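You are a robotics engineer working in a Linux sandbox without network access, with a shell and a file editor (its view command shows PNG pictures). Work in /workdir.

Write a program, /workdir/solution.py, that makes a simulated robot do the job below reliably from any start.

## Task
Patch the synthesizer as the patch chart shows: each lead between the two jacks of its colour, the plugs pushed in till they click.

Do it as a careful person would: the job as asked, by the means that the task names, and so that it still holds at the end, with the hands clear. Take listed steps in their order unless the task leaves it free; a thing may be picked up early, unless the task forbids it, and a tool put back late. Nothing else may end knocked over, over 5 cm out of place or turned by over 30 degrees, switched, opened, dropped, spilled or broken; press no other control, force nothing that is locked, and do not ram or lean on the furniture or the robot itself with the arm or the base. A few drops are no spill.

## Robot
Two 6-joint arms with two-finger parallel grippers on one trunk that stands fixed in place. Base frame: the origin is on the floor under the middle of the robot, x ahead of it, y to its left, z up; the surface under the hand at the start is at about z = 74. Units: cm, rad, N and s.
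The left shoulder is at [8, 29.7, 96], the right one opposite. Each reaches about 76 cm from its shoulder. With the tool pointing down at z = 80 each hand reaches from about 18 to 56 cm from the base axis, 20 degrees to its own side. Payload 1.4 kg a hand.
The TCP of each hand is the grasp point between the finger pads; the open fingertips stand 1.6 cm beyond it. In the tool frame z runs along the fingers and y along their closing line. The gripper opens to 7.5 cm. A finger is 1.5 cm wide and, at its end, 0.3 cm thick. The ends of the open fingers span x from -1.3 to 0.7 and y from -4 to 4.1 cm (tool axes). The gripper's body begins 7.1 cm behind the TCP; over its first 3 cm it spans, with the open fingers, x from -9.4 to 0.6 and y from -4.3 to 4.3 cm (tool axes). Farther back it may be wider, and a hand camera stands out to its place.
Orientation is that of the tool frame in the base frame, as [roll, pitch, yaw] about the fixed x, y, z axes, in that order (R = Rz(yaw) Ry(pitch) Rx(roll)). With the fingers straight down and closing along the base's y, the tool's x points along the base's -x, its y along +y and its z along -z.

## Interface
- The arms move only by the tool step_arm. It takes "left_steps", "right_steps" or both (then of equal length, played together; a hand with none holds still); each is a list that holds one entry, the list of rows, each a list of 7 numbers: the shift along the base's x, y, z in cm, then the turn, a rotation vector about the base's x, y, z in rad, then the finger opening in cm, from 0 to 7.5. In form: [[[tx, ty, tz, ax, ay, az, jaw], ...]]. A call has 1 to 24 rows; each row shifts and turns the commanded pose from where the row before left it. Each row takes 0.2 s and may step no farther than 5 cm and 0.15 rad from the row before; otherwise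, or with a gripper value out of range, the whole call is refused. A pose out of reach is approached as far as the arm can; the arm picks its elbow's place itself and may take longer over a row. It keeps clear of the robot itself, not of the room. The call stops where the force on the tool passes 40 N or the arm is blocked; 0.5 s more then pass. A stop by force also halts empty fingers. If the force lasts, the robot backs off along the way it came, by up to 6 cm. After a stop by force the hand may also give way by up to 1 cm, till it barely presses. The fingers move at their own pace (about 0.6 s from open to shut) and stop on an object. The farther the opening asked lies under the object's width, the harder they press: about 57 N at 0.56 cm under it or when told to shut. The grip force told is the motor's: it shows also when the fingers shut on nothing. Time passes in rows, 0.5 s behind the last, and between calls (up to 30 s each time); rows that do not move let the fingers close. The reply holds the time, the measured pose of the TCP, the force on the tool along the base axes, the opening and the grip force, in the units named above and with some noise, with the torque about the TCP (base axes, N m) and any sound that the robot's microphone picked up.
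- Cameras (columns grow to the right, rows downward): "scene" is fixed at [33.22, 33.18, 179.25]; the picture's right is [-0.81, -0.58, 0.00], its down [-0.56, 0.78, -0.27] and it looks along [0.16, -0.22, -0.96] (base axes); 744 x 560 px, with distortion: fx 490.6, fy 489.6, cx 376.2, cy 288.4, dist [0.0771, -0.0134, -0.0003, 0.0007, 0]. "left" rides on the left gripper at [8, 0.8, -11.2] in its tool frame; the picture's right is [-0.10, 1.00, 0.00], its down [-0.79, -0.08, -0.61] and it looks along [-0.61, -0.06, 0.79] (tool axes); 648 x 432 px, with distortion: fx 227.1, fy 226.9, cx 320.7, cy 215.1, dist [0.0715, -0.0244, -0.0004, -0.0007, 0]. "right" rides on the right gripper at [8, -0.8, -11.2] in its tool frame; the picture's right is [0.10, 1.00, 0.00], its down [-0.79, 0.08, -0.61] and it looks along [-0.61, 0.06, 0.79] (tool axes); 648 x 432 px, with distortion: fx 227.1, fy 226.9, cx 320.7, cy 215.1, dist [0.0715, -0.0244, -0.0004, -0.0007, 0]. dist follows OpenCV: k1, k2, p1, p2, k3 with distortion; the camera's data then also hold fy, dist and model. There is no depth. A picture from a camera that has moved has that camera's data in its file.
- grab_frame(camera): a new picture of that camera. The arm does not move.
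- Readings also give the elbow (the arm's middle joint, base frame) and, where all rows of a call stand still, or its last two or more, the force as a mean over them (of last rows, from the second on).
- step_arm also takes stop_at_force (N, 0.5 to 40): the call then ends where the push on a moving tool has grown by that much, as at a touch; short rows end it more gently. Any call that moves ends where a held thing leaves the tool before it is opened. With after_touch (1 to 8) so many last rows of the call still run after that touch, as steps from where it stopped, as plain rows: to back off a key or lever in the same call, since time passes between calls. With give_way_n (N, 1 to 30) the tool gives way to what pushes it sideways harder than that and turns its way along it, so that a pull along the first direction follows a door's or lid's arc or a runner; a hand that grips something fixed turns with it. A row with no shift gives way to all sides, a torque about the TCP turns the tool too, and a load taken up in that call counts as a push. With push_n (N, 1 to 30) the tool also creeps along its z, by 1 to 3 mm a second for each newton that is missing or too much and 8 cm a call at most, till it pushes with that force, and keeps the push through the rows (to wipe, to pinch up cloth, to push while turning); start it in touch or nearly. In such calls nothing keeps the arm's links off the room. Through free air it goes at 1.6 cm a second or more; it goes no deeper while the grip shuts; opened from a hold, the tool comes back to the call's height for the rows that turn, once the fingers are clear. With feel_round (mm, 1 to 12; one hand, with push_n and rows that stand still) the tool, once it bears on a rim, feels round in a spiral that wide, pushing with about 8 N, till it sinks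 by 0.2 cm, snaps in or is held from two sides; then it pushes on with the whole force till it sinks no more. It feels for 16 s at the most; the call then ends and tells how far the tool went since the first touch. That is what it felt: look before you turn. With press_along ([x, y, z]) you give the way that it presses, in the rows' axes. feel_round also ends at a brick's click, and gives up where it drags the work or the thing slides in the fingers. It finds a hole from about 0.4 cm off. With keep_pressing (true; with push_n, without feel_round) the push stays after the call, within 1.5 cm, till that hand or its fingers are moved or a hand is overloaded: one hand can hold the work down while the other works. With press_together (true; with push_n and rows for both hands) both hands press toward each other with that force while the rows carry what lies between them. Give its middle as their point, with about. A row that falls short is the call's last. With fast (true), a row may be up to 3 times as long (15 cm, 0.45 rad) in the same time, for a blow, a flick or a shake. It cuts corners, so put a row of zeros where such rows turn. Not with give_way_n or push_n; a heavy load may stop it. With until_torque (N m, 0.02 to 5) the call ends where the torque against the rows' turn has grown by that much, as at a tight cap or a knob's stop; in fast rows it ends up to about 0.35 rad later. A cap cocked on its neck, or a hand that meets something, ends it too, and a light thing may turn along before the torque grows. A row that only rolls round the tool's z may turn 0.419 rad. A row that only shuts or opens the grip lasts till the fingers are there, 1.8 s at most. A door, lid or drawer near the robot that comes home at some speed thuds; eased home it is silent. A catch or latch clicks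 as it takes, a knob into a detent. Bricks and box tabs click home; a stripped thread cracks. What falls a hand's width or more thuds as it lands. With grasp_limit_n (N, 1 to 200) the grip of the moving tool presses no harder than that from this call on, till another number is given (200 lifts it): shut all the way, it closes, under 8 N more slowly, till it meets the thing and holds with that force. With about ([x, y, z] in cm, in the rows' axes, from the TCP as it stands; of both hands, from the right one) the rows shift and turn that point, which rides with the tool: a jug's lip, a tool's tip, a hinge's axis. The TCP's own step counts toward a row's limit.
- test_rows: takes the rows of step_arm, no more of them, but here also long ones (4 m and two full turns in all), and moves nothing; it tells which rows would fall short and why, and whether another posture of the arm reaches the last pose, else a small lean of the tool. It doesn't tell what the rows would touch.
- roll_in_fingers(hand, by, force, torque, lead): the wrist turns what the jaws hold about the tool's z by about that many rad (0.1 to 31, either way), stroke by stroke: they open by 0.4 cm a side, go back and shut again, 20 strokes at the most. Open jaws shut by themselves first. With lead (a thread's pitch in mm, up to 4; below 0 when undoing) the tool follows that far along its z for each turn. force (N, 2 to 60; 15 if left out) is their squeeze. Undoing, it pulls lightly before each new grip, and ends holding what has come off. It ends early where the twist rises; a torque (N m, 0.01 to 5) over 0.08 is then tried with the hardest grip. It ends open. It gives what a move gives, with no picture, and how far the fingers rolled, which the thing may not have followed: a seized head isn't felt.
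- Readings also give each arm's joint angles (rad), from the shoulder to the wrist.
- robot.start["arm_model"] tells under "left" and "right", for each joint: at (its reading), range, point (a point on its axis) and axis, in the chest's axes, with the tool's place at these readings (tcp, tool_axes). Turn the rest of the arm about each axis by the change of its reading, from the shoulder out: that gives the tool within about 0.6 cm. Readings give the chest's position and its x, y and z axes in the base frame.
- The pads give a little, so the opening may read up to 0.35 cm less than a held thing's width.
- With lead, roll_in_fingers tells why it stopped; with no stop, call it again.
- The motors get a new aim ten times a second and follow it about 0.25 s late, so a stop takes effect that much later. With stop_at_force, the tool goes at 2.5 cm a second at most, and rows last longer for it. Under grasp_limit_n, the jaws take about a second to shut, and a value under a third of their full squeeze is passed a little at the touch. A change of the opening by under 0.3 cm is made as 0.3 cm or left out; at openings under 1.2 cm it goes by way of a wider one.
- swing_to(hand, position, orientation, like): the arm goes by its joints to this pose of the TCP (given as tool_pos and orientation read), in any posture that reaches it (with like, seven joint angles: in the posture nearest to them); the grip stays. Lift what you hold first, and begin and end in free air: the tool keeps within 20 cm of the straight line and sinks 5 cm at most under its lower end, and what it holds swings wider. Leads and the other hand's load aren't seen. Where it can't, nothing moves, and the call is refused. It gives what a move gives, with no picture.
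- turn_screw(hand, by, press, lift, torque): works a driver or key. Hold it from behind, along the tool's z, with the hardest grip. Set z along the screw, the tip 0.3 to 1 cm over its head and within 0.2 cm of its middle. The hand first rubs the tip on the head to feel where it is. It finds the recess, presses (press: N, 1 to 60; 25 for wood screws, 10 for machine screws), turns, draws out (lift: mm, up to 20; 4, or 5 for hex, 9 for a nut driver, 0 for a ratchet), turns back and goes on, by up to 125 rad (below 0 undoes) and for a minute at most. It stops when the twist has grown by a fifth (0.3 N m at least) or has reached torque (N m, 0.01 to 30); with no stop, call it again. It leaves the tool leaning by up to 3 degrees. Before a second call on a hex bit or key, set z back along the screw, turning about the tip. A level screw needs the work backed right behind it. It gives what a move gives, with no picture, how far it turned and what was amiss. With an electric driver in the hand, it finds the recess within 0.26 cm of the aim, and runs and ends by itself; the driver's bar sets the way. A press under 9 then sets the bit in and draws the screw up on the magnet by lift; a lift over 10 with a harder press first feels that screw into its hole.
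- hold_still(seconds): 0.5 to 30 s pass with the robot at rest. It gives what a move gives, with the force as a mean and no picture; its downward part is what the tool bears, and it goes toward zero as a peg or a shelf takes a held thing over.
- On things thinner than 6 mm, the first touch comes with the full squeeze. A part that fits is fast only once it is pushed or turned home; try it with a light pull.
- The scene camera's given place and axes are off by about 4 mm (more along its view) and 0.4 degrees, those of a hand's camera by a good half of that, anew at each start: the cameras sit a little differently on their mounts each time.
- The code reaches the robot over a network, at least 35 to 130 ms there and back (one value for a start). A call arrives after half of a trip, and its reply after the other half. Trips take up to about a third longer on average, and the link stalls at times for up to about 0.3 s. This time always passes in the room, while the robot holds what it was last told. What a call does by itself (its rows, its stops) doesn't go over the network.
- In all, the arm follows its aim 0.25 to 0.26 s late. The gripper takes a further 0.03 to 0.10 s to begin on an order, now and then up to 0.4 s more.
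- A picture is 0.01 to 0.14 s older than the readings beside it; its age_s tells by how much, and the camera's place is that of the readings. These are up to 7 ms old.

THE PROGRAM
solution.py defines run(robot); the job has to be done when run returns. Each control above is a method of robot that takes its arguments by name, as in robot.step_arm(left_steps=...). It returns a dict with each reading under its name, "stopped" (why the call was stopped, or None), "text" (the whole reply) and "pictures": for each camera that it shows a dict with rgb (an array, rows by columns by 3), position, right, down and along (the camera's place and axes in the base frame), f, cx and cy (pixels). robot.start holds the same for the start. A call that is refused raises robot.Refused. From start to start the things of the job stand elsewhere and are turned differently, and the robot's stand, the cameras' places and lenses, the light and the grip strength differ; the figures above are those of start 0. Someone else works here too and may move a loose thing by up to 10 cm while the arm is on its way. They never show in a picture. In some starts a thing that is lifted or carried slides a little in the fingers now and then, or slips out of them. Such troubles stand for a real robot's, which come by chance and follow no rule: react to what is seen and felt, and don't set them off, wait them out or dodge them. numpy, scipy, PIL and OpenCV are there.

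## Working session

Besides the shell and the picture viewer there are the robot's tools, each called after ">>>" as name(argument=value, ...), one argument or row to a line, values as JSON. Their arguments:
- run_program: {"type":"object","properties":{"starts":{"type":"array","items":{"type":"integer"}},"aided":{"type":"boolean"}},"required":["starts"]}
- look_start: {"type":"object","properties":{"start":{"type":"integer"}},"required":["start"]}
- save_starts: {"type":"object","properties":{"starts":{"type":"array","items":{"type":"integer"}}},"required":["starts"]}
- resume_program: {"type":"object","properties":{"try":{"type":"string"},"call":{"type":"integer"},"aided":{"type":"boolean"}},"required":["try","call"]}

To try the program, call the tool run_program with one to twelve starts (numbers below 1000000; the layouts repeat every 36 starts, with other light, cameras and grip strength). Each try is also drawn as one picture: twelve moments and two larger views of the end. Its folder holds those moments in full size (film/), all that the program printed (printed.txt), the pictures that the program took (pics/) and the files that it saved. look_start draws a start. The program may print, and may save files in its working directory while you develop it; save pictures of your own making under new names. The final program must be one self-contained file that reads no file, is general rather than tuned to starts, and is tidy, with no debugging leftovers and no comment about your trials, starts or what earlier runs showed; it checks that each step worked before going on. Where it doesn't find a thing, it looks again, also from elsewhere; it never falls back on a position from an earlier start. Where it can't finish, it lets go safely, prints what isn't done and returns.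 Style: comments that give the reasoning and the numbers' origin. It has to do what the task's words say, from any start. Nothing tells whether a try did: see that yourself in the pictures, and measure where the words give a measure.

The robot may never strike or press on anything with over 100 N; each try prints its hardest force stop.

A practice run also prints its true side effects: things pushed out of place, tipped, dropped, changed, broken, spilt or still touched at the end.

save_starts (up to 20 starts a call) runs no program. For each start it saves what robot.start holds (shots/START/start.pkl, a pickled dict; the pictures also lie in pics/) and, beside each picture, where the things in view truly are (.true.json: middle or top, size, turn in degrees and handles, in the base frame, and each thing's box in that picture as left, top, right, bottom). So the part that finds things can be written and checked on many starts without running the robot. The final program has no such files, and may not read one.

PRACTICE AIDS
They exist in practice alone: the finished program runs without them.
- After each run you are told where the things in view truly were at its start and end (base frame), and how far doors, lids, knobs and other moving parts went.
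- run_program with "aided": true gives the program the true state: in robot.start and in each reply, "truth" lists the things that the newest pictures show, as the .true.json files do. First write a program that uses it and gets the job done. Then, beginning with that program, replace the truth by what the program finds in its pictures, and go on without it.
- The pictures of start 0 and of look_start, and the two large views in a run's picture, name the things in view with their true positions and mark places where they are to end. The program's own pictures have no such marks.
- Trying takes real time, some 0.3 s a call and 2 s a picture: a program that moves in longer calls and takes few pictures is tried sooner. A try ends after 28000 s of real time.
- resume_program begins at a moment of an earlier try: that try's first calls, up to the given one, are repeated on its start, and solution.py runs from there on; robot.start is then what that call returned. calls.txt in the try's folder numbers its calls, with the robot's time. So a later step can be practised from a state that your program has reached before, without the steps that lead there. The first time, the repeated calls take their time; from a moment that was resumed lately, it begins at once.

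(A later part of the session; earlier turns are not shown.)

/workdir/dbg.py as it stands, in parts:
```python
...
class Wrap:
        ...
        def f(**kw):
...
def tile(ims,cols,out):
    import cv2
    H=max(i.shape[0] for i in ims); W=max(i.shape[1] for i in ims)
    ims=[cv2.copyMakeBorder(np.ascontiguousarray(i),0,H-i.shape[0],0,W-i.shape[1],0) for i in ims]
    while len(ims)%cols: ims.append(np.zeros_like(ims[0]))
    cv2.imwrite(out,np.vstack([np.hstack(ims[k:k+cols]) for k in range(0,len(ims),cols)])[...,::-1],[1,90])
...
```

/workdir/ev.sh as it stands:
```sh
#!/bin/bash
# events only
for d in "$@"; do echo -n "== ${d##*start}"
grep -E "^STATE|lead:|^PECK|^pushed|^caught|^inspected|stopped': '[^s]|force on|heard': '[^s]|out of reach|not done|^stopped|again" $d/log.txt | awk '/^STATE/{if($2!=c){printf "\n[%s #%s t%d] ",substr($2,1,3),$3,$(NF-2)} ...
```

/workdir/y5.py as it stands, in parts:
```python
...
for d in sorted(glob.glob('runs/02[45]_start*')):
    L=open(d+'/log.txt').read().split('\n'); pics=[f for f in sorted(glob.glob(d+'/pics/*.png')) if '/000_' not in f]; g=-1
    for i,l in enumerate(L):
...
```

>>> run_program(
  starts=[0,1,2,3,4,5,6,7,8,9,10,11],
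)

```text
start 0: the program ran to its end; ended at 494 s after 438 calls; force stops 0; side effects: none; picture: runs/026_start0/film.png
truly, at the start (base frame, cm): red patch lead middle [48.6, -35.2, 74.3]; red plug middle [45.8, -26.0, 74.7], turned -27.0 degrees; red plug middle [49.9, -25.7, 74.7], turned -56.0 degrees; yellow patch lead middle [42.4, 32.2, 74.3]; yellow plug middle [38.0, 23.0, 74.7], turned -39.0 degrees; yellow plug middle [42.0, 22.0, 74.7], turned -95.0 degrees; green patch lead middle [67.8, -30.3, 74.3]; green plug middle [63.2, -21.3, 74.7], turned -14.0 degrees; green plug middle [67.3, -20.2, 74.7], turned -57.0 degrees; blue patch lead middle [27.7, 27.2, 74.3]; blue plug middle [26.3, 17.2, 74.7], turned -74.0 degrees; blue plug middle [30.5, 17.5, 74.7], turned -17.0 degrees; pink patch lead middle [39.9, -32.1, 74.3]; pink plug middle [37.7, -22.1, 74.7], turned -26.0 degrees; pink plug middle [41.9, -22.1, 74.7], turned -30.0 degrees; purple patch lead middle [48.9, 34.4, 74.3]
truly, at the end (base frame, cm): red patch lead middle [48.6, -35.2, 74.3]; red plug middle [45.8, -26.0, 74.7], turned -36.0 degrees; red plug middle [49.9, -25.7, 74.7], turned -56.0 degrees; yellow patch lead middle [42.4, 32.2, 74.3]; yellow plug middle [38.0, 23.0, 74.7], turned -39.0 degrees; yellow plug middle [42.0, 22.0, 74.7], turned -95.0 degrees; green patch lead middle [67.8, -30.3, 74.3]; green plug middle [63.2, -21.3, 74.7], turned -14.0 degrees; green plug middle [67.3, -20.2, 74.7], turned -57.0 degrees; blue patch lead middle [27.7, 27.2, 74.3]; blue plug middle [26.3, 17.2, 74.7], turned -74.0 degrees; blue plug middle [30.5, 17.5, 74.7], turned -17.0 degrees; pink patch lead middle [40.0, -32.1, 74.3]; pink plug middle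 [37.8, -22.1, 74.7], turned -176.0 degrees; pink plug middle [42.0, -22.1, 74.7], turned -7.0 degrees; purple patch lead middle [48.9, 34.4, 74.3]
gave up the plug does not click into FILTER OUT
done 493.7 1523

start 1: the program ran to its end; ended at 156 s after 106 calls; force stops 1, the hardest at 40 N; side effects: none; picture: runs/026_start1/film.png
truly, at the start (base frame, cm): red patch lead middle [43.4, -50.8, 74.4]; red plug middle [42.9, -41.2, 74.7], turned -57.0 degrees; red plug middle [47.1, -41.1, 74.7], turned -19.0 degrees; yellow patch lead middle [34.8, 15.8, 74.3]; yellow plug middle [32.2, 5.9, 74.7], turned 2.0 degrees; yellow plug middle [36.5, 5.9, 74.7], turned -171.0 degrees; green patch lead middle [55.6, -51.0, 74.3]; green plug middle [52.6, -41.3, 74.7], turned -24.0 degrees; green plug middle [56.8, -40.9, 74.7], turned -67.0 degrees; blue patch lead middle [31.5, 3.6, 74.3]; blue plug middle [25.4, -4.5, 74.7], turned -82.0 degrees; blue plug middle [29.1, -6.3, 74.7], turned -46.0 degrees; pink patch lead middle [36.9, -50.6, 74.3]; pink plug middle [33.3, -41.1, 74.7], turned -17.0 degrees; pink plug middle [37.4, -40.5, 74.7], turned -18.0 degrees; purple patch lead middle [46.5, 16.5, 74.3]
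truly, at the end (base frame, cm): red patch lead middle [43.4, -50.8, 74.4]; red plug middle [42.9, -41.2, 74.7], turned -57.0 degrees; red plug middle [47.1, -41.1, 74.7], turned -19.0 degrees; yellow patch lead middle [34.8, 15.8, 74.3]; yellow plug middle [32.2, 5.9, 74.7], turned 2.0 degrees; yellow plug middle [36.5, 5.9, 74.7], turned -171.0 degrees; green patch lead middle [36.2, -9.7, 84.2]; green plug middle [37.9, -14.6, 79.8], turned 175.0 degrees; green plug middle [38.0, -5.8, 79.8], turned 33.0 degrees; blue patch lead middle [31.5, 3.6, 74.3]; blue plug middle [25.4, -4.5, 74.7], turned -82.0 degrees; blue plug middle [29.1, -6.3, 74.7], turned -46.0 degrees; pink patch lead middle [36.9, -50.6, 74.3]; pink plug middle [33.3, -41.1, 74.7], turned -17.0 degrees; pink plug middle [37.4, -40.5, 74.7], turned -18.0 degrees; purple patch lead middle [46.5, 16.5, 74.3]
done 156.2 569

start 2: the program ran to its end; ended at 351 s after 233 calls; force stops 0; side effects: none; picture: runs/026_start2/film.png
truly, at the start (base frame, cm): red patch lead middle [47.5, -32.6, 74.3]; red plug middle [45.0, -22.8, 74.7], turned -121.0 degrees; red plug middle [49.2, -22.6, 74.7], turned -22.0 degrees; yellow patch lead middle [38.9, 29.7, 74.3]; yellow plug middle [37.0, 19.7, 74.7], turned -23.0 degrees; yellow plug middle [41.2, 19.8, 74.7], turned -79.0 degrees; green patch lead middle [55.4, -31.0, 74.3]; green plug middle [53.0, -21.1, 74.7], turned -28.0 degrees; green plug middle [57.2, -20.9, 74.7], turned -71.0 degrees; blue patch lead middle [28.4, 32.6, 74.3]; blue plug middle [26.3, 22.7, 74.7], turned -78.0 degrees; blue plug middle [30.5, 22.7, 74.7], turned -21.0 degrees; pink patch lead middle [37.2, -32.0, 74.3]; pink plug middle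 [36.7, -21.9, 74.7], turned -38.0 degrees; pink plug middle [40.9, -22.6, 74.7], turned -33.0 degrees; purple patch lead middle [48.6, 31.5, 74.3]
truly, at the end (base frame, cm): red patch lead middle [47.5, -32.6, 74.3]; red plug middle [45.0, -22.8, 74.7], turned -121.0 degrees; red plug middle [49.2, -22.6, 74.7], turned -22.0 degrees; yellow patch lead middle [39.2, 29.3, 74.3]; yellow plug middle [35.8, 19.6, 74.7], turned -10.0 degrees; yellow plug middle [40.2, 19.3, 74.7], turned -128.0 degrees; green patch lead middle [55.4, -31.0, 74.3]; green plug middle [53.0, -21.1, 74.7], turned -28.0 degrees; green plug middle [57.2, -20.9, 74.7], turned -71.0 degrees; blue patch lead middle [28.4, 32.6, 74.3]; pink patch lead middle [37.2, -32.0, 74.3]; pink plug middle [36.7, -21.9, 74.7], turned -56.0 degrees; pink plug middle [40.8, -22.6, 74.7], turned -38.0 degrees; purple patch lead middle [48.6, 31.5, 74.3]; purple plug middle [46.0, 21.7, 74.7], turned -179.0 degrees; purple plug middle [50.0, 21.4, 74.7], turned -122.0 degrees
gave up the hanging plug is not to be seen
done 351.2 1228

start 3: the program ran to its end; ended at 528 s after 457 calls; force stops 0; side effects: none; picture: runs/026_start3/film.png
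truly, at the start (base frame, cm): red patch lead middle [50.2, -32.3, 74.4]; red plug middle [47.8, -22.2, 74.7], turned -175.0 degrees; red plug middle [51.6, -22.5, 74.7], turned 177.0 degrees; yellow patch lead middle [40.2, 33.7, 74.3]; yellow plug middle [38.9, 23.6, 74.7], turned -21.0 degrees; yellow plug middle [43.0, 23.9, 74.7], turned -76.0 degrees; green patch lead middle [55.4, -32.4, 74.6]; green plug middle [56.3, -22.5, 74.7], turned 164.0 degrees; green plug middle [60.3, -23.2, 74.7], turned 164.0 degrees; blue patch lead middle [33.4, 27.5, 74.3]; blue plug middle [31.0, 17.6, 74.7], turned -80.0 degrees; blue plug middle [35.2, 17.5, 74.7], turned -23.0 degrees; pink patch lead middle [40.9, -32.3, 74.3]; pink plug middle [38.4, -22.5, 74.7], turned -28.0 degrees; pink plug middle [42.6, -22.3, 74.7], turned -23.0 degrees; purple patch lead middle [50.4, 35.0, 74.3]
truly, at the end (base frame, cm): red patch lead middle [45.9, 22.9, 77.0]; red plug middle [44.8, 18.9, 74.7], turned 122.0 degrees; red plug middle [49.5, 13.4, 74.7], turned 25.0 degrees; yellow patch lead middle [40.2, 33.7, 74.3]; yellow plug middle [38.9, 23.6, 74.7], turned -21.0 degrees; yellow plug middle [43.0, 23.9, 74.7], turned -76.0 degrees; green patch lead middle [54.4, -30.4, 74.3]; green plug middle [57.9, -20.8, 74.7], turned -75.0 degrees; green plug middle [60.7, -22.6, 74.7], turned -90.0 degrees; blue patch lead middle [33.4, 27.5, 74.3]; blue plug middle [31.0, 17.6, 74.7], turned -80.0 degrees; blue plug middle [35.2, 17.5, 74.7], turned -23.0 degrees; pink patch lead middle [40.9, -32.3, 74.3]; pink plug middle [38.4, -22.5, 74.7], turned -28.0 degrees; pink plug middle [42.6, -22.3, 74.7], turned -23.0 degrees; purple patch lead middle [50.4, 35.0, 74.3]
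gave up the plug does not click into OSC PITCH
done 527.5 1952

start 4: the program ran to its end; ended at 223 s after 120 calls; force stops 0; side effects: none; picture: runs/026_start4/film.png
truly, at the start (base frame, cm): red patch lead middle [48.6, -41.9, 75.1]; red plug middle [48.2, -32.0, 74.7], turned 10.0 degrees; red plug middle [51.9, -33.1, 74.7], turned -24.0 degrees; yellow patch lead middle [41.2, 27.4, 74.3]; yellow plug middle [38.3, 17.6, 74.7], turned -30.0 degrees; yellow plug middle [42.5, 17.2, 74.7], turned -85.0 degrees; green patch lead middle [66.1, -29.5, 74.3]; green plug middle [62.3, -20.0, 74.7], turned -19.0 degrees; green plug middle [66.4, -19.3, 74.7], turned -62.0 degrees; blue patch lead middle [30.0, 24.1, 74.3]; blue plug middle [29.1, 14.0, 74.7], turned -72.0 degrees; blue plug middle [33.3, 14.5, 74.7], turned -15.0 degrees; pink patch lead middle [40.8, -38.2, 74.3]; pink plug middle [37.6, -28.5, 74.7], turned -114.0 degrees; pink plug middle [41.9, -28.2, 74.7], turned -16.0 degrees; purple patch lead middle [50.5, 27.2, 74.3]
truly, at the end (base frame, cm): red patch lead middle [48.6, -41.9, 75.1]; red plug middle [48.2, -32.0, 74.7], turned 10.0 degrees; red plug middle [51.9, -33.1, 74.7], turned -24.0 degrees; yellow patch lead middle [41.2, 27.4, 74.3]; yellow plug middle [38.3, 17.6, 74.7], turned -30.0 degrees; yellow plug middle [42.5, 17.2, 74.7], turned -85.0 degrees; green patch lead middle [66.1, -29.5, 74.3]; green plug middle [62.3, -20.0, 74.7], turned -19.0 degrees; green plug middle [66.4, -19.3, 74.7], turned -62.0 degrees; blue patch lead middle [30.0, 24.1, 74.3]; blue plug middle [29.1, 14.0, 74.7], turned -72.0 degrees; blue plug middle [33.3, 14.5, 74.7], turned -15.0 degrees; pink patch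 lead middle [41.1, -38.2, 74.3]; pink plug middle [37.7, -28.5, 74.7], turned -9.0 degrees; pink plug middle [41.9, -28.2, 74.7], turned -3.0 degrees; purple patch lead middle [50.5, 27.2, 74.3]
done 222.7 734

start 5: the program ran to its end; ended at 117 s after 84 calls; force stops 0; side effects: none; picture: runs/026_start5/film.png
truly, at the start (base frame, cm): red patch lead middle [54.0, -30.5, 74.3]; red plug middle [51.3, -21.6, 74.7], turned -15.0 degrees; red plug middle [55.5, -21.0, 74.7], turned -13.0 degrees; yellow patch lead middle [40.4, 23.9, 74.3]; yellow plug middle [34.3, 15.7, 74.7], turned -64.0 degrees; yellow plug middle [38.2, 13.9, 74.7], turned -160.0 degrees; green patch lead middle [65.5, -26.3, 74.3]; green plug middle [66.9, -16.3, 74.7], turned -49.0 degrees; green plug middle [70.9, -17.7, 74.7], turned -92.0 degrees; blue patch lead middle [32.6, 40.8, 74.3]; blue plug middle [34.8, 30.9, 74.7], turned -36.0 degrees; blue plug middle [38.6, 32.6, 74.7], turned 2.0 degrees; pink patch lead middle [44.1, -31.0, 74.3]; pink plug middle [42.9, -21.0, 74.7], turned -46.0 degrees; pink plug middle [46.9, -22.0, 74.7], turned -161.0 degrees; purple patch lead middle [47.2, 38.3, 74.3]
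truly, at the end (base frame, cm): red patch lead middle [54.0, -30.5, 74.3]; red plug middle [51.3, -21.6, 74.7], turned -15.0 degrees; red plug middle [55.5, -21.0, 74.7], turned -13.0 degrees; yellow patch lead middle [50.2, 9.0, 83.0]; yellow plug middle [50.4, 15.5, 79.8], turned 3.0 degrees; yellow plug middle [54.4, 2.3, 79.8], turned 142.0 degrees; green patch lead middle [65.5, -26.3, 74.3]; green plug middle [66.9, -16.3, 74.7], turned -49.0 degrees; green plug middle [70.9, -17.7, 74.7], turned -92.0 degrees; blue patch lead middle [32.6, 40.8, 74.3]; blue plug middle [34.8, 30.9, 74.7], turned -36.0 degrees; blue plug middle [38.6, 32.6, 74.7], turned 2.0 degrees; pink patch lead middle [44.1, -31.0, 74.3]; pink plug middle [42.9, -21.0, 74.7], turned -46.0 degrees; pink plug middle [46.9, -22.0, 74.7], turned -161.0 degrees; purple patch lead middle [47.2, 38.3, 74.3]
done 117.4 420

start 6: the program ran to its end; ended at 485 s after 441 calls; force stops 0; side effects: none; picture: runs/026_start6/film.png
truly, at the start (base frame, cm): red patch lead middle [49.0, -34.6, 74.3]; red plug middle [46.6, -25.2, 74.7], turned -16.0 degrees; red plug middle [50.8, -24.8, 74.7], turned -14.0 degrees; yellow patch lead middle [39.7, 35.4, 74.3]; yellow plug middle [38.5, 25.3, 74.7], turned -23.0 degrees; yellow plug middle [42.7, 25.7, 74.7], turned -67.0 degrees; green patch lead middle [56.2, -33.1, 74.3]; green plug middle [55.5, -23.0, 74.7], turned -35.0 degrees; green plug middle [59.7, -23.5, 74.7], turned -79.0 degrees; blue patch lead middle [31.2, 34.5, 74.3]; blue plug middle [29.5, 24.5, 74.7], turned -77.0 degrees; blue plug middle [33.7, 24.6, 74.7], turned -20.0 degrees; pink patch lead middle [39.1, -36.1, 74.3]; pink plug middle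 [36.5, -26.6, 74.7], turned -22.0 degrees; pink plug middle [40.6, -26.7, 74.7], turned -140.0 degrees; purple patch lead middle [49.2, 32.0, 74.3]
truly, at the end (base frame, cm): red patch lead middle [48.9, -34.6, 74.3]; red plug middle [46.7, -25.1, 74.7], turned -26.0 degrees; red plug middle [50.8, -24.8, 74.7], turned -9.0 degrees; yellow patch lead middle [39.7, 35.4, 74.3]; yellow plug middle [38.5, 25.3, 74.7], turned -23.0 degrees; yellow plug middle [42.7, 25.7, 74.7], turned -67.0 degrees; green patch lead middle [56.2, -33.1, 74.3]; green plug middle [55.5, -23.0, 74.7], turned -35.0 degrees; green plug middle [59.7, -23.5, 74.7], turned -79.0 degrees; blue patch lead middle [31.2, 34.5, 74.3]; blue plug middle [29.5, 24.5, 74.7], turned -77.0 degrees; blue plug middle [33.7, 24.6, 74.7], turned -20.0 degrees; pink patch lead middle [39.1, -36.1, 74.3]; pink plug middle [36.5, -26.6, 74.7], turned -22.0 degrees; pink plug middle [40.6, -26.7, 74.7], turned -140.0 degrees; purple patch lead middle [49.2, 32.0, 74.3]
gave up the plug does not click into FILTER OUT
done 484.9 2039

start 7: the program ran to its end; ended at 131 s after 91 calls; force stops 0; side effects: none; picture: runs/026_start7/film.png
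truly, at the start (base frame, cm): red patch lead middle [44.2, -35.7, 74.3]; red plug middle [41.5, -27.0, 74.7], turned -13.0 degrees; red plug middle [45.7, -26.3, 74.7], turned -9.0 degrees; yellow patch lead middle [31.7, 29.6, 74.3]; yellow plug middle [32.0, 19.4, 74.7], turned -10.0 degrees; yellow plug middle [36.1, 20.4, 74.7], turned -76.0 degrees; green patch lead middle [58.8, -24.1, 74.3]; green plug middle [57.9, -14.0, 74.7], turned -36.0 degrees; green plug middle [62.1, -14.5, 74.7], turned -79.0 degrees; blue patch lead middle [36.4, 40.7, 74.3]; blue plug middle [34.7, 30.8, 74.7], turned -159.0 degrees; blue plug middle [38.8, 30.9, 74.7], turned -4.0 degrees; pink patch lead middle [33.9, -34.1, 74.3]; pink plug middle [32.7, -24.0, 74.7], turned -35.0 degrees; pink plug middle [36.9, -24.4, 74.7], turned -30.0 degrees; purple patch lead middle [46.9, 28.6, 74.3]
truly, at the end (base frame, cm): red patch lead middle [44.2, -35.7, 74.3]; red plug middle [41.5, -27.0, 74.7], turned -13.0 degrees; red plug middle [45.7, -26.3, 74.7], turned -9.0 degrees; yellow patch lead middle [31.7, 29.6, 74.3]; yellow plug middle [32.0, 19.4, 74.7], turned -24.0 degrees; yellow plug middle [36.1, 20.4, 74.7], turned -50.0 degrees; green patch lead middle [58.8, -24.1, 74.3]; green plug middle [57.9, -14.0, 74.7], turned -36.0 degrees; green plug middle [62.1, -14.5, 74.7], turned -79.0 degrees; blue patch lead middle [36.4, -1.8, 84.5]; blue plug middle [38.1, -8.4, 79.8], turned -145.0 degrees; blue plug middle [38.3, 4.8, 79.8], turned -8.0 degrees; pink patch lead middle [33.9, -34.1, 74.3]; pink plug middle [32.7, -24.0, 74.7], turned -35.0 degrees; pink plug middle [36.9, -24.4, 74.7], turned -30.0 degrees; purple patch lead middle [46.9, 28.6, 74.3]
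done 131.4 498

start 8: the program ran to its end; ended at 183 s after 113 calls; force stops 0; side effects: none; picture: runs/026_start8/film.png
truly, at the start (base frame, cm): red patch lead middle [47.8, -37.8, 74.3]; red plug middle [47.1, -27.6, 74.7], turned -129.0 degrees; red plug middle [51.2, -28.2, 74.7], turned -33.0 degrees; yellow patch lead middle [38.7, 29.1, 74.3]; yellow plug middle [38.3, 19.0, 74.7], turned -15.0 degrees; yellow plug middle [42.4, 19.7, 74.7], turned -71.0 degrees; green patch lead middle [60.7, -37.4, 74.3]; green plug middle [59.1, -27.3, 74.7], turned -32.0 degrees; green plug middle [63.3, -27.5, 74.7], turned -75.0 degrees; blue patch lead middle [30.0, 29.6, 74.3]; blue plug middle [26.7, 20.0, 74.7], turned -85.0 degrees; blue plug middle [30.9, 19.5, 74.7], turned -28.0 degrees; pink patch lead middle [41.7, -38.4, 74.3]; pink plug middle [37.8, -29.0, 74.7], turned -17.0 degrees; pink plug middle [42.0, -28.2, 74.7], turned -20.0 degrees; purple patch lead middle [48.1, 30.3, 74.3]
truly, at the end (base frame, cm): red patch lead middle [47.8, -37.8, 74.3]; red plug middle [47.1, -27.6, 74.7], turned -129.0 degrees; red plug middle [51.2, -28.2, 74.7], turned -33.0 degrees; yellow patch lead middle [38.7, 29.1, 74.3]; yellow plug middle [38.3, 19.0, 74.7], turned -15.0 degrees; yellow plug middle [42.4, 19.7, 74.7], turned -71.0 degrees; green patch lead middle [60.7, -37.4, 74.3]; green plug middle [59.1, -27.3, 74.7], turned -32.0 degrees; green plug middle [63.3, -27.5, 74.7], turned -75.0 degrees; blue patch lead middle [30.0, 29.6, 74.3]; blue plug middle [26.7, 20.0, 74.7], turned -85.0 degrees; blue plug middle [30.9, 19.5, 74.7], turned -28.0 degrees; pink patch lead middle [41.7, -38.4, 74.3]; pink plug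 middle [37.8, -29.0, 74.7], turned -17.0 degrees; pink plug middle [42.0, -28.2, 74.7], turned -20.0 degrees; purple patch lead middle [48.1, 30.3, 74.3]
gave up the left hand cannot reach [56. -3. 98.]
done 182.8 654

start 9: the program ran to its end; ended at 133 s after 92 calls; force stops 0; side effects: none; picture: runs/026_start9/film.png
truly, at the start (base frame, cm): red patch lead middle [43.8, -29.4, 74.3]; red plug middle [41.1, -19.8, 74.7], turned -14.0 degrees; red plug middle [45.3, -19.4, 74.7], turned -12.0 degrees; yellow patch lead middle [33.0, 39.3, 74.7]; yellow plug middle [31.2, 29.6, 74.8], turned 0.0 degrees; yellow plug middle [35.1, 29.7, 74.7], turned 16.0 degrees; green patch lead middle [50.9, -25.8, 74.3]; green plug middle [48.6, -15.8, 74.7], turned -27.0 degrees; green plug middle [52.8, -15.8, 74.7], turned -72.0 degrees; blue patch lead middle [22.1, 31.8, 74.3]; blue plug middle [22.7, 21.7, 74.7], turned -63.0 degrees; blue plug middle [26.7, 22.8, 74.7], turned -7.0 degrees; pink patch lead middle [36.2, -27.4, 74.3]; pink plug middle [32.3, -18.0, 74.7], turned -25.0 degrees; pink plug middle [36.4, -17.2, 74.7], turned -15.0 degrees; purple patch lead middle [44.3, 36.5, 74.3]
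truly, at the end (base frame, cm): red patch lead middle [43.8, -29.4, 74.3]; red plug middle [41.1, -19.8, 74.7], turned -14.0 degrees; red plug middle [45.3, -19.4, 74.7], turned -12.0 degrees; yellow patch lead middle [33.0, 39.3, 74.7]; yellow plug middle [31.2, 29.6, 74.8], turned 0.0 degrees; yellow plug middle [35.1, 29.7, 74.7], turned 16.0 degrees; green patch lead middle [50.9, -25.8, 74.3]; green plug middle [48.6, -15.8, 74.7], turned -27.0 degrees; green plug middle [52.8, -15.8, 74.7], turned -72.0 degrees; blue patch lead middle [22.1, 31.8, 74.3]; blue plug middle [22.7, 21.7, 74.7], turned -63.0 degrees; blue plug middle [26.7, 22.8, 74.7], turned -7.0 degrees; pink patch lead middle [36.2, -27.4, 74.3]; pink plug middle [32.3, -18.0, 74.7], turned -25.0 degrees; pink plug middle [36.4, -17.2, 74.7], turned -15.0 degrees; purple patch lead middle [39.2, 3.0, 83.0]
done 132.7 506

start 10: the program ran to its end; ended at 253 s after 185 calls; force stops 0; side effects: none; picture: runs/026_start10/film.png
truly, at the start (base frame, cm): red patch lead middle [43.4, -45.1, 74.3]; red plug middle [40.7, -35.6, 74.7], turned -36.0 degrees; red plug middle [44.9, -35.6, 74.7], turned -85.0 degrees; yellow patch lead middle [34.2, 23.5, 74.3]; yellow plug middle [31.7, 13.6, 74.7], turned -27.0 degrees; yellow plug middle [35.9, 13.4, 74.7], turned -83.0 degrees; green patch lead middle [52.3, -47.4, 74.3]; green plug middle [50.2, -37.4, 74.7], turned -30.0 degrees; green plug middle [54.4, -37.4, 74.7], turned -72.0 degrees; blue patch lead middle [25.9, 21.2, 74.3]; blue plug middle [24.0, 11.2, 74.7], turned -77.0 degrees; blue plug middle [28.2, 11.3, 74.7], turned -20.0 degrees; pink patch lead middle [24.4, -32.4, 74.3]; pink plug middle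 [24.6, -22.2, 74.7], turned -61.0 degrees; pink plug middle [28.7, -23.2, 74.7], turned -47.0 degrees; purple patch lead middle [42.3, 19.6, 74.3]
truly, at the end (base frame, cm): red patch lead middle [43.4, -45.1, 74.3]; red plug middle [40.7, -35.6, 74.7], turned -45.0 degrees; red plug middle [44.9, -35.6, 74.7], turned -93.0 degrees; yellow patch lead middle [34.2, 23.5, 74.3]; yellow plug middle [31.7, 13.6, 74.7], turned -27.0 degrees; yellow plug middle [35.9, 13.4, 74.7], turned -83.0 degrees; green patch lead middle [52.3, -47.4, 74.3]; green plug middle [50.2, -37.4, 74.7], turned -30.0 degrees; green plug middle [54.4, -37.4, 74.7], turned -72.0 degrees; blue patch lead middle [25.9, 21.2, 74.3]; blue plug middle [24.0, 11.2, 74.7], turned -77.0 degrees; blue plug middle [28.2, 11.3, 74.7], turned -20.0 degrees; pink patch lead middle [23.9, -32.0, 74.3]; pink plug middle [21.4, -22.2, 74.7], turned -173.0 degrees; purple patch lead middle [42.3, 19.6, 74.3]; purple plug middle [41.8, 9.4, 74.7], turned -16.0 degrees
gave up the right hand cannot reach [ 41. -17.  92.]
done 252.6 812

start 11: the program ran to its end; ended at 127 s after 87 calls; force stops 0; side effects: none; picture: runs/026_start11/film.png
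truly, at the start (base frame, cm): red patch lead middle [46.4, -26.3, 74.3]; red plug middle [45.1, -16.2, 74.7], turned -128.0 degrees; red plug middle [49.3, -16.6, 74.7], turned -28.0 degrees; yellow patch lead middle [40.3, 36.5, 74.3]; yellow plug middle [38.1, 26.4, 74.7], turned -88.0 degrees; yellow plug middle [42.4, 26.7, 74.7], turned -20.0 degrees; green patch lead middle [54.7, -26.3, 74.3]; green plug middle [53.6, -16.2, 74.7], turned -35.0 degrees; green plug middle [57.8, -16.6, 74.7], turned -78.0 degrees; blue patch lead middle [32.3, 29.1, 74.3]; blue plug middle [28.5, 19.7, 74.7], turned -89.0 degrees; blue plug middle [32.6, 19.0, 74.7], turned -32.0 degrees; pink patch lead middle [35.4, -15.6, 74.3]; pink plug middle [28.6, -8.0, 74.7], turned 2.0 degrees; pink plug middle [32.2, -5.9, 74.7], turned 6.0 degrees; purple patch lead middle [47.4, 40.1, 74.3]
truly, at the end (base frame, cm): red patch lead middle [46.4, -26.3, 74.3]; red plug middle [45.0, -16.2, 74.7], turned -171.0 degrees; red plug middle [49.3, -16.6, 74.7], turned -34.0 degrees; yellow patch lead middle [40.3, 36.5, 74.3]; yellow plug middle [38.1, 26.4, 74.7], turned -88.0 degrees; yellow plug middle [42.4, 26.7, 74.7], turned -20.0 degrees; green patch lead middle [54.7, -26.3, 74.3]; green plug middle [53.6, -16.2, 74.7], turned -35.0 degrees; green plug middle [57.8, -16.6, 74.7], turned -78.0 degrees; blue patch lead middle [32.3, 29.1, 74.3]; blue plug middle [28.5, 19.7, 74.7], turned -89.0 degrees; blue plug middle [32.6, 19.0, 74.7], turned -32.0 degrees; pink patch lead middle [46.6, -2.6, 81.1]; pink plug middle [42.6, -13.6, 75.1], turned -93.0 degrees; pink plug middle [48.4, 8.0, 79.8], turned -46.0 degrees; purple patch lead middle [47.4, 40.1, 74.3]
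gave up the offered plug is not to be seen
done 127.2 419
```

```bash
cd /workdir && ./ev.sh runs/026_start{0,1,2,3,4,5,6,7,8,9,10,11}; for k in 1 5 7 9 4; do echo == $k; grep -E "^PECK|^push|^slide" runs/026_start$k/log.txt | cut -c1-110 | tr '\n' ';' | sed 's/  */ /g'; echo; done
```

```text
== 0
[whi #0 t0] S <#62 heard': 'pop'}> pppppppp<#74 white lead: the plug does not click into FILTER OUT> <#142 inspected 0.98 [ 1.55 -0.44 5.03] [ 1.81 -0.02 4.49] [ 0.45 -0.07 0.89> pppppppp<#142 white lead: the plug does not click into FILTER OUT> <#215 inspected 0.98 [ 1.63 -0.44 4.91] [ 1.78 -0.02 4.48] [ 0.47 -0.06 0.88> pppppppp<#215 white lead: the plug does not click into FILTER OUT> <#288 inspected 0.99 [ 1.69 -0.38 4.82] [ 1.82 -0.02 4.44] [ 0.48 -0.04 0.87> pppppppp<#288 white lead: the plug does not click into FILTER OUT> <#361 inspected 0.98 [ 1.82 -0.38 4.89] [ 1.83 -0.01 4.48] [ 0.49 -0.04 0.87> pppppppp<#361 white lead: the plug does not click into FILTER OUT> 
== 1
[gre #0 t0] pp<#47 pushed again snap> p<#103 stopped': 'stopped in row 7 (right hand): the force on the tool passed> S 
== 2
[whi #0 t0] S p<#68 pushed again > p<#68 pushed again > p<#68 pushed again > p<#68 pushed again > p<#68 pushed again > p<#68 white lead: a plug has slipped out of the fingers> <#175 heard': 'pop'}> <#175 white lead: the hanging plug is not to be seen> c0.0 <#189 white lead: the fingers missed the pin> <#207 white lead: the hanging plug is not to be seen> <#217 white lead: the hanging plug is not to be seen> 
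== 3
[red #0 t0] S <#82 heard': 'pop'}> pppppppp<#93 red lead: the plug does not click into OSC PITCH> <#161 inspected 1.01 [1.86 0.07 4.86] [1.96 0.02 4.22] [0.48 0. 0.88] [0.42 > pppppppp<#161 red lead: the plug does not click into OSC PITCH> <#234 inspected 1.07 [ 1.88 -0.16 4.7 ] [2.17 0.03 4.11] [ 0.48 -0. 0.88] [ > pppppppp<#234 red lead: the plug does not click into OSC PITCH> <#307 inspected 1.03 [1.97 0.03 4.74] [2.19 0.02 4.13] [ 0.51 -0.01 0.86] [ > pppppppp<#307 red lead: the plug does not click into OSC PITCH> <#380 inspected 0.99 [1.99 0.02 4.73] [2.28 0.02 4.03] [ 0.5 -0. 0.87] [ 0.5> pppppppp<#380 red lead: the plug does not click into OSC PITCH> 
== 4
[whi #0 t0] <#35 white lead: the fingers missed the pin> pS S 
== 5
[yel #0 t0] S S 
== 6
[whi #0 t0] p<#47 pushed again snap> <#69 heard': 'pop'}> pppppppp<#77 white lead: the plug does not click into FILTER OUT> <#145 inspected 1.08 [ 2.04 -0.63 4.6 ] [ 1.95 -0.03 4.35] [ 0.45 -0.12 0.88> pppppppp<#145 white lead: the plug does not click into FILTER OUT> <#218 inspected 1.07 [2.15 0.66 4.51] [ 2.2 -0.02 4.25] [0.48 0.16 0.86] [ 0> pppppppp<#218 white lead: the plug does not click into FILTER OUT> <#291 inspected 1.03 [ 2.11 -0.44 4.49] [ 2.31 -0.02 4.2 ] [ 0.46 -0.06 0.89> pppppppp<#291 white lead: the plug does not click into FILTER OUT> <#364 inspected 1.01 [ 2.26 -0.52 4.63] [ 2.2 -0.01 4.26] [ 0.52 -0.09 0.85]> pppppppp<#364 white lead: the plug does not click into FILTER OUT> 
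== 7
[blu #0 t0] S pS 
== 8
[ora #0 t0] ppS <#97 orange lead: the left hand cannot reach [56. -3. 98.]> <#101 orange lead: the left hand cannot reach [56. -3. 98.]> <#103 orange lead: the left hand cannot reach [56. -3. 98.]> <#105 orange lead: the left hand cannot reach [56. -3. 98.]> <#107 orange lead: the left hand cannot reach [56. -3. 98.]> 
== 9
[pur #0 t0] S p<#73 pushed again snap> 
== 10
[whi #0 t0] pS <#75 heard': 'pop'}> pppppppp<#85 white lead: the plug does not click into FILTER OUT> <#153 inspected 0.98 [-2.3 -0.14 4.54] [ 1.72 -0. 4.99] [-0.65 -0.06 0.75] [> <#153 white lead: the right hand cannot reach [ 40. -17. 93.]> <#160 inspected 0.86 [-2.96 0.27 3.19] [-2.3 -0.03 4.56] [-0.96 -0.01 0.28] > <#160 white lead: the right hand cannot reach [ 41. -17. 92.]> <#167 inspected 0.9 [-3.14 0.05 2.56] [-3. 0.24 3.16] [-0.99 -0. 0.16] [-0.9> <#167 white lead: the right hand cannot reach [ 41. -17. 92.]> <#174 inspected 0.94 [-3.03 -0.25 2.54] [-3.14 0. 2.56] [-0.98 -0.04 0.17] [> <#174 white lead: the right hand cannot reach [ 41. -17. 92.]> 
== 11
[pin #0 t0] S <#63 pink lead: the offered plug is not to be seen> <#67 pink lead: the offered plug is not to be seen> <#71 pink lead: the offered plug is not to be seen> <#75 pink lead: the offered plug is not to be seen> <#79 pink lead: the offered plug is not to be seen> 
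== 1
slide 0.91 [-0.13 0.08 -0.09];slide 1.08 [ 0. 0.04 -0. ];push 10 0.32;push 20 0.46;PECK (0, 0) [ 0.17 -0.03 0.27] last error [-0.13 0.03 -1.51];slide 1.08 [-0.07 -0.01 -0.04];push 10 1.73;push 20 2.17;push 28 2.75;push 30 2.86;PECK (0, 0) [ 0.1 0.01 -1.65] last error [-0.12 0.06 -1.62];pushed again snap;slide 0.8 [-0.14 0.13 -0.1 ];slide 0.85 [-0.2 0.14 -0.15];push 10 0.29;push 20 0.37;PECK (0, 0) [-0.08 0.03 0.21] last error [-0.03 0.01 -1.54];slide 0.85 [-0. 0.01 -0. ];push 10 2.04;push 20 2.44;push 28 3.27;PECK snap (0, 0) [-0.05 0.22 -2.83];
== 5
slide 0.93 [ 0.21 -0.06 0.14];slide 1.13 [-0.15 -0.03 -0.1 ];push 10 2.43;push 20 4.21;PECK snap (0, 0) [ 0.02 0.04 -3.54];slide 0.94 [ 0.05 -0.09 0.03];slide 1.04 [-0.09 -0. -0.06];push 10 2.4;push 20 3.92;PECK snap (0, 0) [ 0.07 0.04 -3.4 ];
== 7
slide 0.81 [-0.15 0.11 -0.09];slide 0.77 [-0.07 0.15 -0.03];push 10 1.86;push 20 3.66;PECK snap (0, 0) [-0.07 -0.13 -3.27];slide 0.88 [-0.02 0.05 -0.01];slide 0.97 [-0.1 0.05 -0.06];push 10 0.42;push 20 0.47;PECK (0, 0) [-0.12 0.22 0.22] last error [-0.07 -0.22 -1.5 ];slide 0.97 [0.03 0.01 0.02];push 10 1.63;push 20 1.78;push 28 3.82;PECK snap (0, 0) [ 0.15 0.07 -3.36];
== 9
slide 0.86 [-0.23 -0.05 -0.16];slide 1.02 [ 0.15 -0.03 0.1 ];push 10 2.1;push 20 3.91;PECK snap (0, 0) [ 0. -0.03 -3.31];slide 0.81 [-0.17 -0.14 -0.12];slide 0.94 [-0.09 -0.14 -0.06];push 10 2.13;push 20 2.65;push 28 3.31;push 30 3.96;PECK (0, 0) [ 0.28 -0.09 -2.8 ] last error [ 0.2 -0. -1.53];pushed again snap;
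== 4
slide 0.55 [-0.07 -0.01 -0.04];slide 0.65 [0.16 0.01 0.11];push 10 0.4;push 20 0.54;PECK (0, 0) [0.4 0.03 0.15] last error [ 0.03 -0. -1.54];slide 0.68 [0.04 0.03 0.02];push 10 2.02;push 20 3.67;PECK snap (0, 0) [-0.05 -0.04 -3.21];slide 0.73 [0.41 0.33 0.26];slide 0.48 [-0.28 -0.14 -0.18];push 10 0.98;push 20 2.12;push 28 4.23;PECK snap (0, 0) [-0.44 -0.06 -3.71];
```

```bash
cd /workdir && sed -n '/^PECK snap/,/^PECK (/p' runs/026_start0/log.txt | grep -v grab_frame | sed 's/  */ /g' | cut -c1-170 | head -40; grep -E "^PECK \(" runs/026_start0/log.txt | head -8; echo; grep -E "^PECK|^push|^slide|^taken" runs/026_start2/log.txt | cut -c1-110 | tr '\n' ';' | sed 's/  */ /g' | cut -c1-1200; ls runs/026_start0/pics | wc -l
```

```text
PECK snap (0, 0) [ 0.04 0.02 -3.89]
 #59 92.0 r:[49.26, -11.05, 81.35] F[-5.6, -2.4, -1.0] w1.25 {'push_n': 1, 'press_along': [0, 0, -1]} 
 #60 93.2 r:[49.27, -11.05, 81.37] F[3.0, 0.8, 2.5] w2.74 
 #61 94.6 r:[48.9, -11.12, 87.91] F[-0.6, 0.3, -1.5] w2.74 
STATE white 61 [('left', 'pin'), ('right', None)] t 94.6 real 309
 #62 97.8 l:[50.68, -7.67, 98.96] F[-2.2, 1.5, 1.1] w0.49 r:[38.42, -12.69, 105.43] F[1.0, 1.0, 1.2] w3.34 {'heard': 'pop'}
in holder 1.01 [-3.7 0.36 0.69] [-3.79 0. 1.93] [ 0.99 0.03 -0.15] [ 0.88 0. -0.47]
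 #64 99.5 l:[50.62, -8.19, 99.31] F[1.5, -1.5, 0.7] w0.49 r:[38.42, -12.69, 105.42] F[1.9, 0.7, 0.7] w3.34 
in holder 1.08 [-3.72 0.06 0.97] [-3.7 0. 0.69] [ 0.99 0. -0.16] [ 0.99 0. -0.15]
 #66 101.5 r:[46.6, -14.43, 103.34] F[-4.3, -0.3, 0.3] w3.34 
in holder 1.05 [-4.06 -0.25 0.79] [-3.7 0. 0.69] [ 0.99 0. -0.15] [ 0.99 0. -0.15]
 #68 103.3 r:[48.75, -11.33, 100.61] F[0.1, -0.8, 1.6] w3.34 
 #69 104.1 r:[48.94, -11.29, 100.53] F[-2.7, 0.7, 0.4] w3.34 
 #70 104.9 r:[48.89, -11.19, 100.57] F[1.6, -0.5, 0.0] w3.34 
 #71 106.1 r:[48.88, -11.14, 100.62] F[1.5, -0.5, 0.2] w1.25 
taken 1.25 [ 1.67 -0. 4.84] [ 0.42 -0. 0.91] [1.73 0. 4.89]
 #72 107.3 l:[50.68, -8.13, 99.39] F[1.4, -0.3, -1.5] w3.0 
 #73 108.7 l:[45.69, -2.01, 99.37] F[2.5, -2.1, -1.5] w3.0 
slide 0.56 [ 0.68 -0.37 0.49]
STATE white 74 [('left', None), ('right', 'barrel')] t 108.7 real 357
 #75 112.5 l:[34.93, 18.68, 106.96] F[-0.4, -0.4, -1.4] w3.0 r:[41.74, -5.49, 93.72] F[-2.1, -2.6, -0.3] w1.25 
 #76 113.6 r:[41.81, -5.45, 88.69] F[0.5, -0.7, 1.2] w1.25 
drift no panel [0. 0. 0.]
slide 0.53 [0.51 0.13 0.34]
 #78 114.8 r:[41.75, -5.46, 86.67] F[0.0, 0.8, 1.1] w1.25 
drift no panel [0. 0. 0.]
 #80 115.9 r:[41.76, -5.48, 85.32] F[0.1, 0.5, 1.0] w1.25 
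 #81 117.9 r:[41.72, -5.47, 84.58] F[-1.6, -1.5, 11.7] w1.25 {'push_n': 10, 'press_along': [0, 0, -1]} 
push 10 0.74
 #82 119.9 r:[41.76, -5.54, 84.45] F[-4.7, -3.4, 22.0] w1.25 {'push_n': 20, 'press_along': [0, 0, -1]} 
push 20 0.87
drift no panel [0. 0. 0.]
PECK (0, 0) [-0.18 -0.07 -0.29] last error [ 0.03 -0.03 -1.46]
PECK (0, 0) [-0.18 -0.07 -0.29] last error [ 0.03 -0.03 -1.46]
PECK (0, 0) [-0.07  0.08 -0.01] last error [-0.01  0.07 -1.73]
PECK (-0.2, 0) [-0.15  0.03  0.  ] last error [-0.05 -0.1  -1.73]
PECK (0.2, 0) [ 0.12 -0.02  0.01] last error [-0.04 -0.14 -1.78]
PECK (0, 0.2) [ 0.08  0.13 -0.  ] last error [-0.07 -0.07 -1.73]
PECK (0, -0.2) [ 0.04 -0.19  0.01] last error [ 0.04 -0.04 -1.79]
PECK (-0.45, 0) [-0.53 -0.01  0.  ] last error [-0.12  0.04 -1.64]
PECK (0.45, 0) [0.44 0.03 0.01] last error [-0.05  0.1  -1.67]

taken 1.25 [1.77 0. 4.94] [0.42 0. 0.91] [1.73 0. 4.89];slide 0.67 [ 0.22 -0.37 0.18];slide 0.69 [ 0.21 -0. 0.14];push 10 2.05;push 20 3.65;PECK snap (0, 0) [-0.2 0.03 -3.2 ];taken 1.25 [1.7 0. 4.88] [0.42 0. 0.91] [1.73 0. 4.89];slide 0.46 [-0.06 0.03 -0.04];slide 0.87 [1.13 0.14 0.74];push 10 2.01;push 20 2.07;push 28 2.55;push 30 2.59;PECK (0, 0) [ 0.01 -0.14 -1.34] last error [-0.04 -0.11 -1.44];pushed again ;slide 0.71 [-0.35 0.27 -0.17];push 10 2.89;push 20 3.65;push 28 4.06;push 30 4.18;PECK (0, 0) [ 0.17 -0.05 -3.09] last error [ 0.11 -0.11 -1.73];pushed again ;slide 0.66 [-0.35 -0.09 -0.1 ];push 10 2.88;push 20 4.75;push 28 5.31;push 30 5.92;PECK (-0.2, 0) [ 2.06 -0.04 -4.74] last error [-0.05 -0.05 -1.56];pushed again ;slide 0.68 [-1.19 0.22 -0.31];push 10 2.94;push 20 7.12;push 28 8.99;push 30 9.22;PECK (0.2, 0) [-0.14 -0.02 -8.74] last error [ 0.01 0. -1.83];pushed again ;slide 0.7 [-1.36 0.01 -0.25];push 10 2.91;push 20 7.12;push 28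 10.01;push 30 10.17;PECK (0, 0.2) [-0.16 0.18 -9.62] last error [ 0. -0.11 -1.64];pushed again ;slide 0.82 [-1.71 0.41 -0.25];push 10 2.99;push 20 7.17;push 28 10.44;push 30 10.9;PECK (0, -0.2) [ 0.62 -0.95 -9.65] last error [ 0.1 0.05 -1.7
308
```

```bash
cd /workdir && cat > pp.py <<'E'
# pictures taken at given call numbers: pp.py dir:n,n,n dir:n ...
import sys,glob,re,cv2
from dbg import tile
ims=[]
for a in sys.argv[1:]:
    if ':' not in a: continue
    d,ns=a.split(':'); d='runs/'+d.replace('.','_start')
    pics=[f for f in sorted(glob.glob(d+'/pics/*.png'),key=lambda f:int(f.split('/')[-1].split('_')[0])) if '/000_' not in f]
    calls=[int(l.split()[0]) for l in open(d+'/calls.txt') if 'grab_frame' in l]
    for n in ns.split(','):
        k=next((i for i,c in enumerate(calls) if c>=int(n)),len(calls)-1); im=cv2.imread(pics[k])[...,::-1].copy()
        if 'scene' not in pics[k]: im=im[:330,100:540].copy()
        else: im=im[130:460,150:590].copy()
        cv2.putText(im,f'{a.split(":")[0]} #{calls[k]} {pics[k].split("_")[-1][0]}',(3,14),0,0.5,(255,255,0),1); ims.append(im)
tile(ims,min(4,len(ims)),'v/a.jpg')
E
python3 pp.py 026.0:58,64,66,80 026.3:78,84,95,100 026.11:56,64,66,80
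```

```text
(no output)
```

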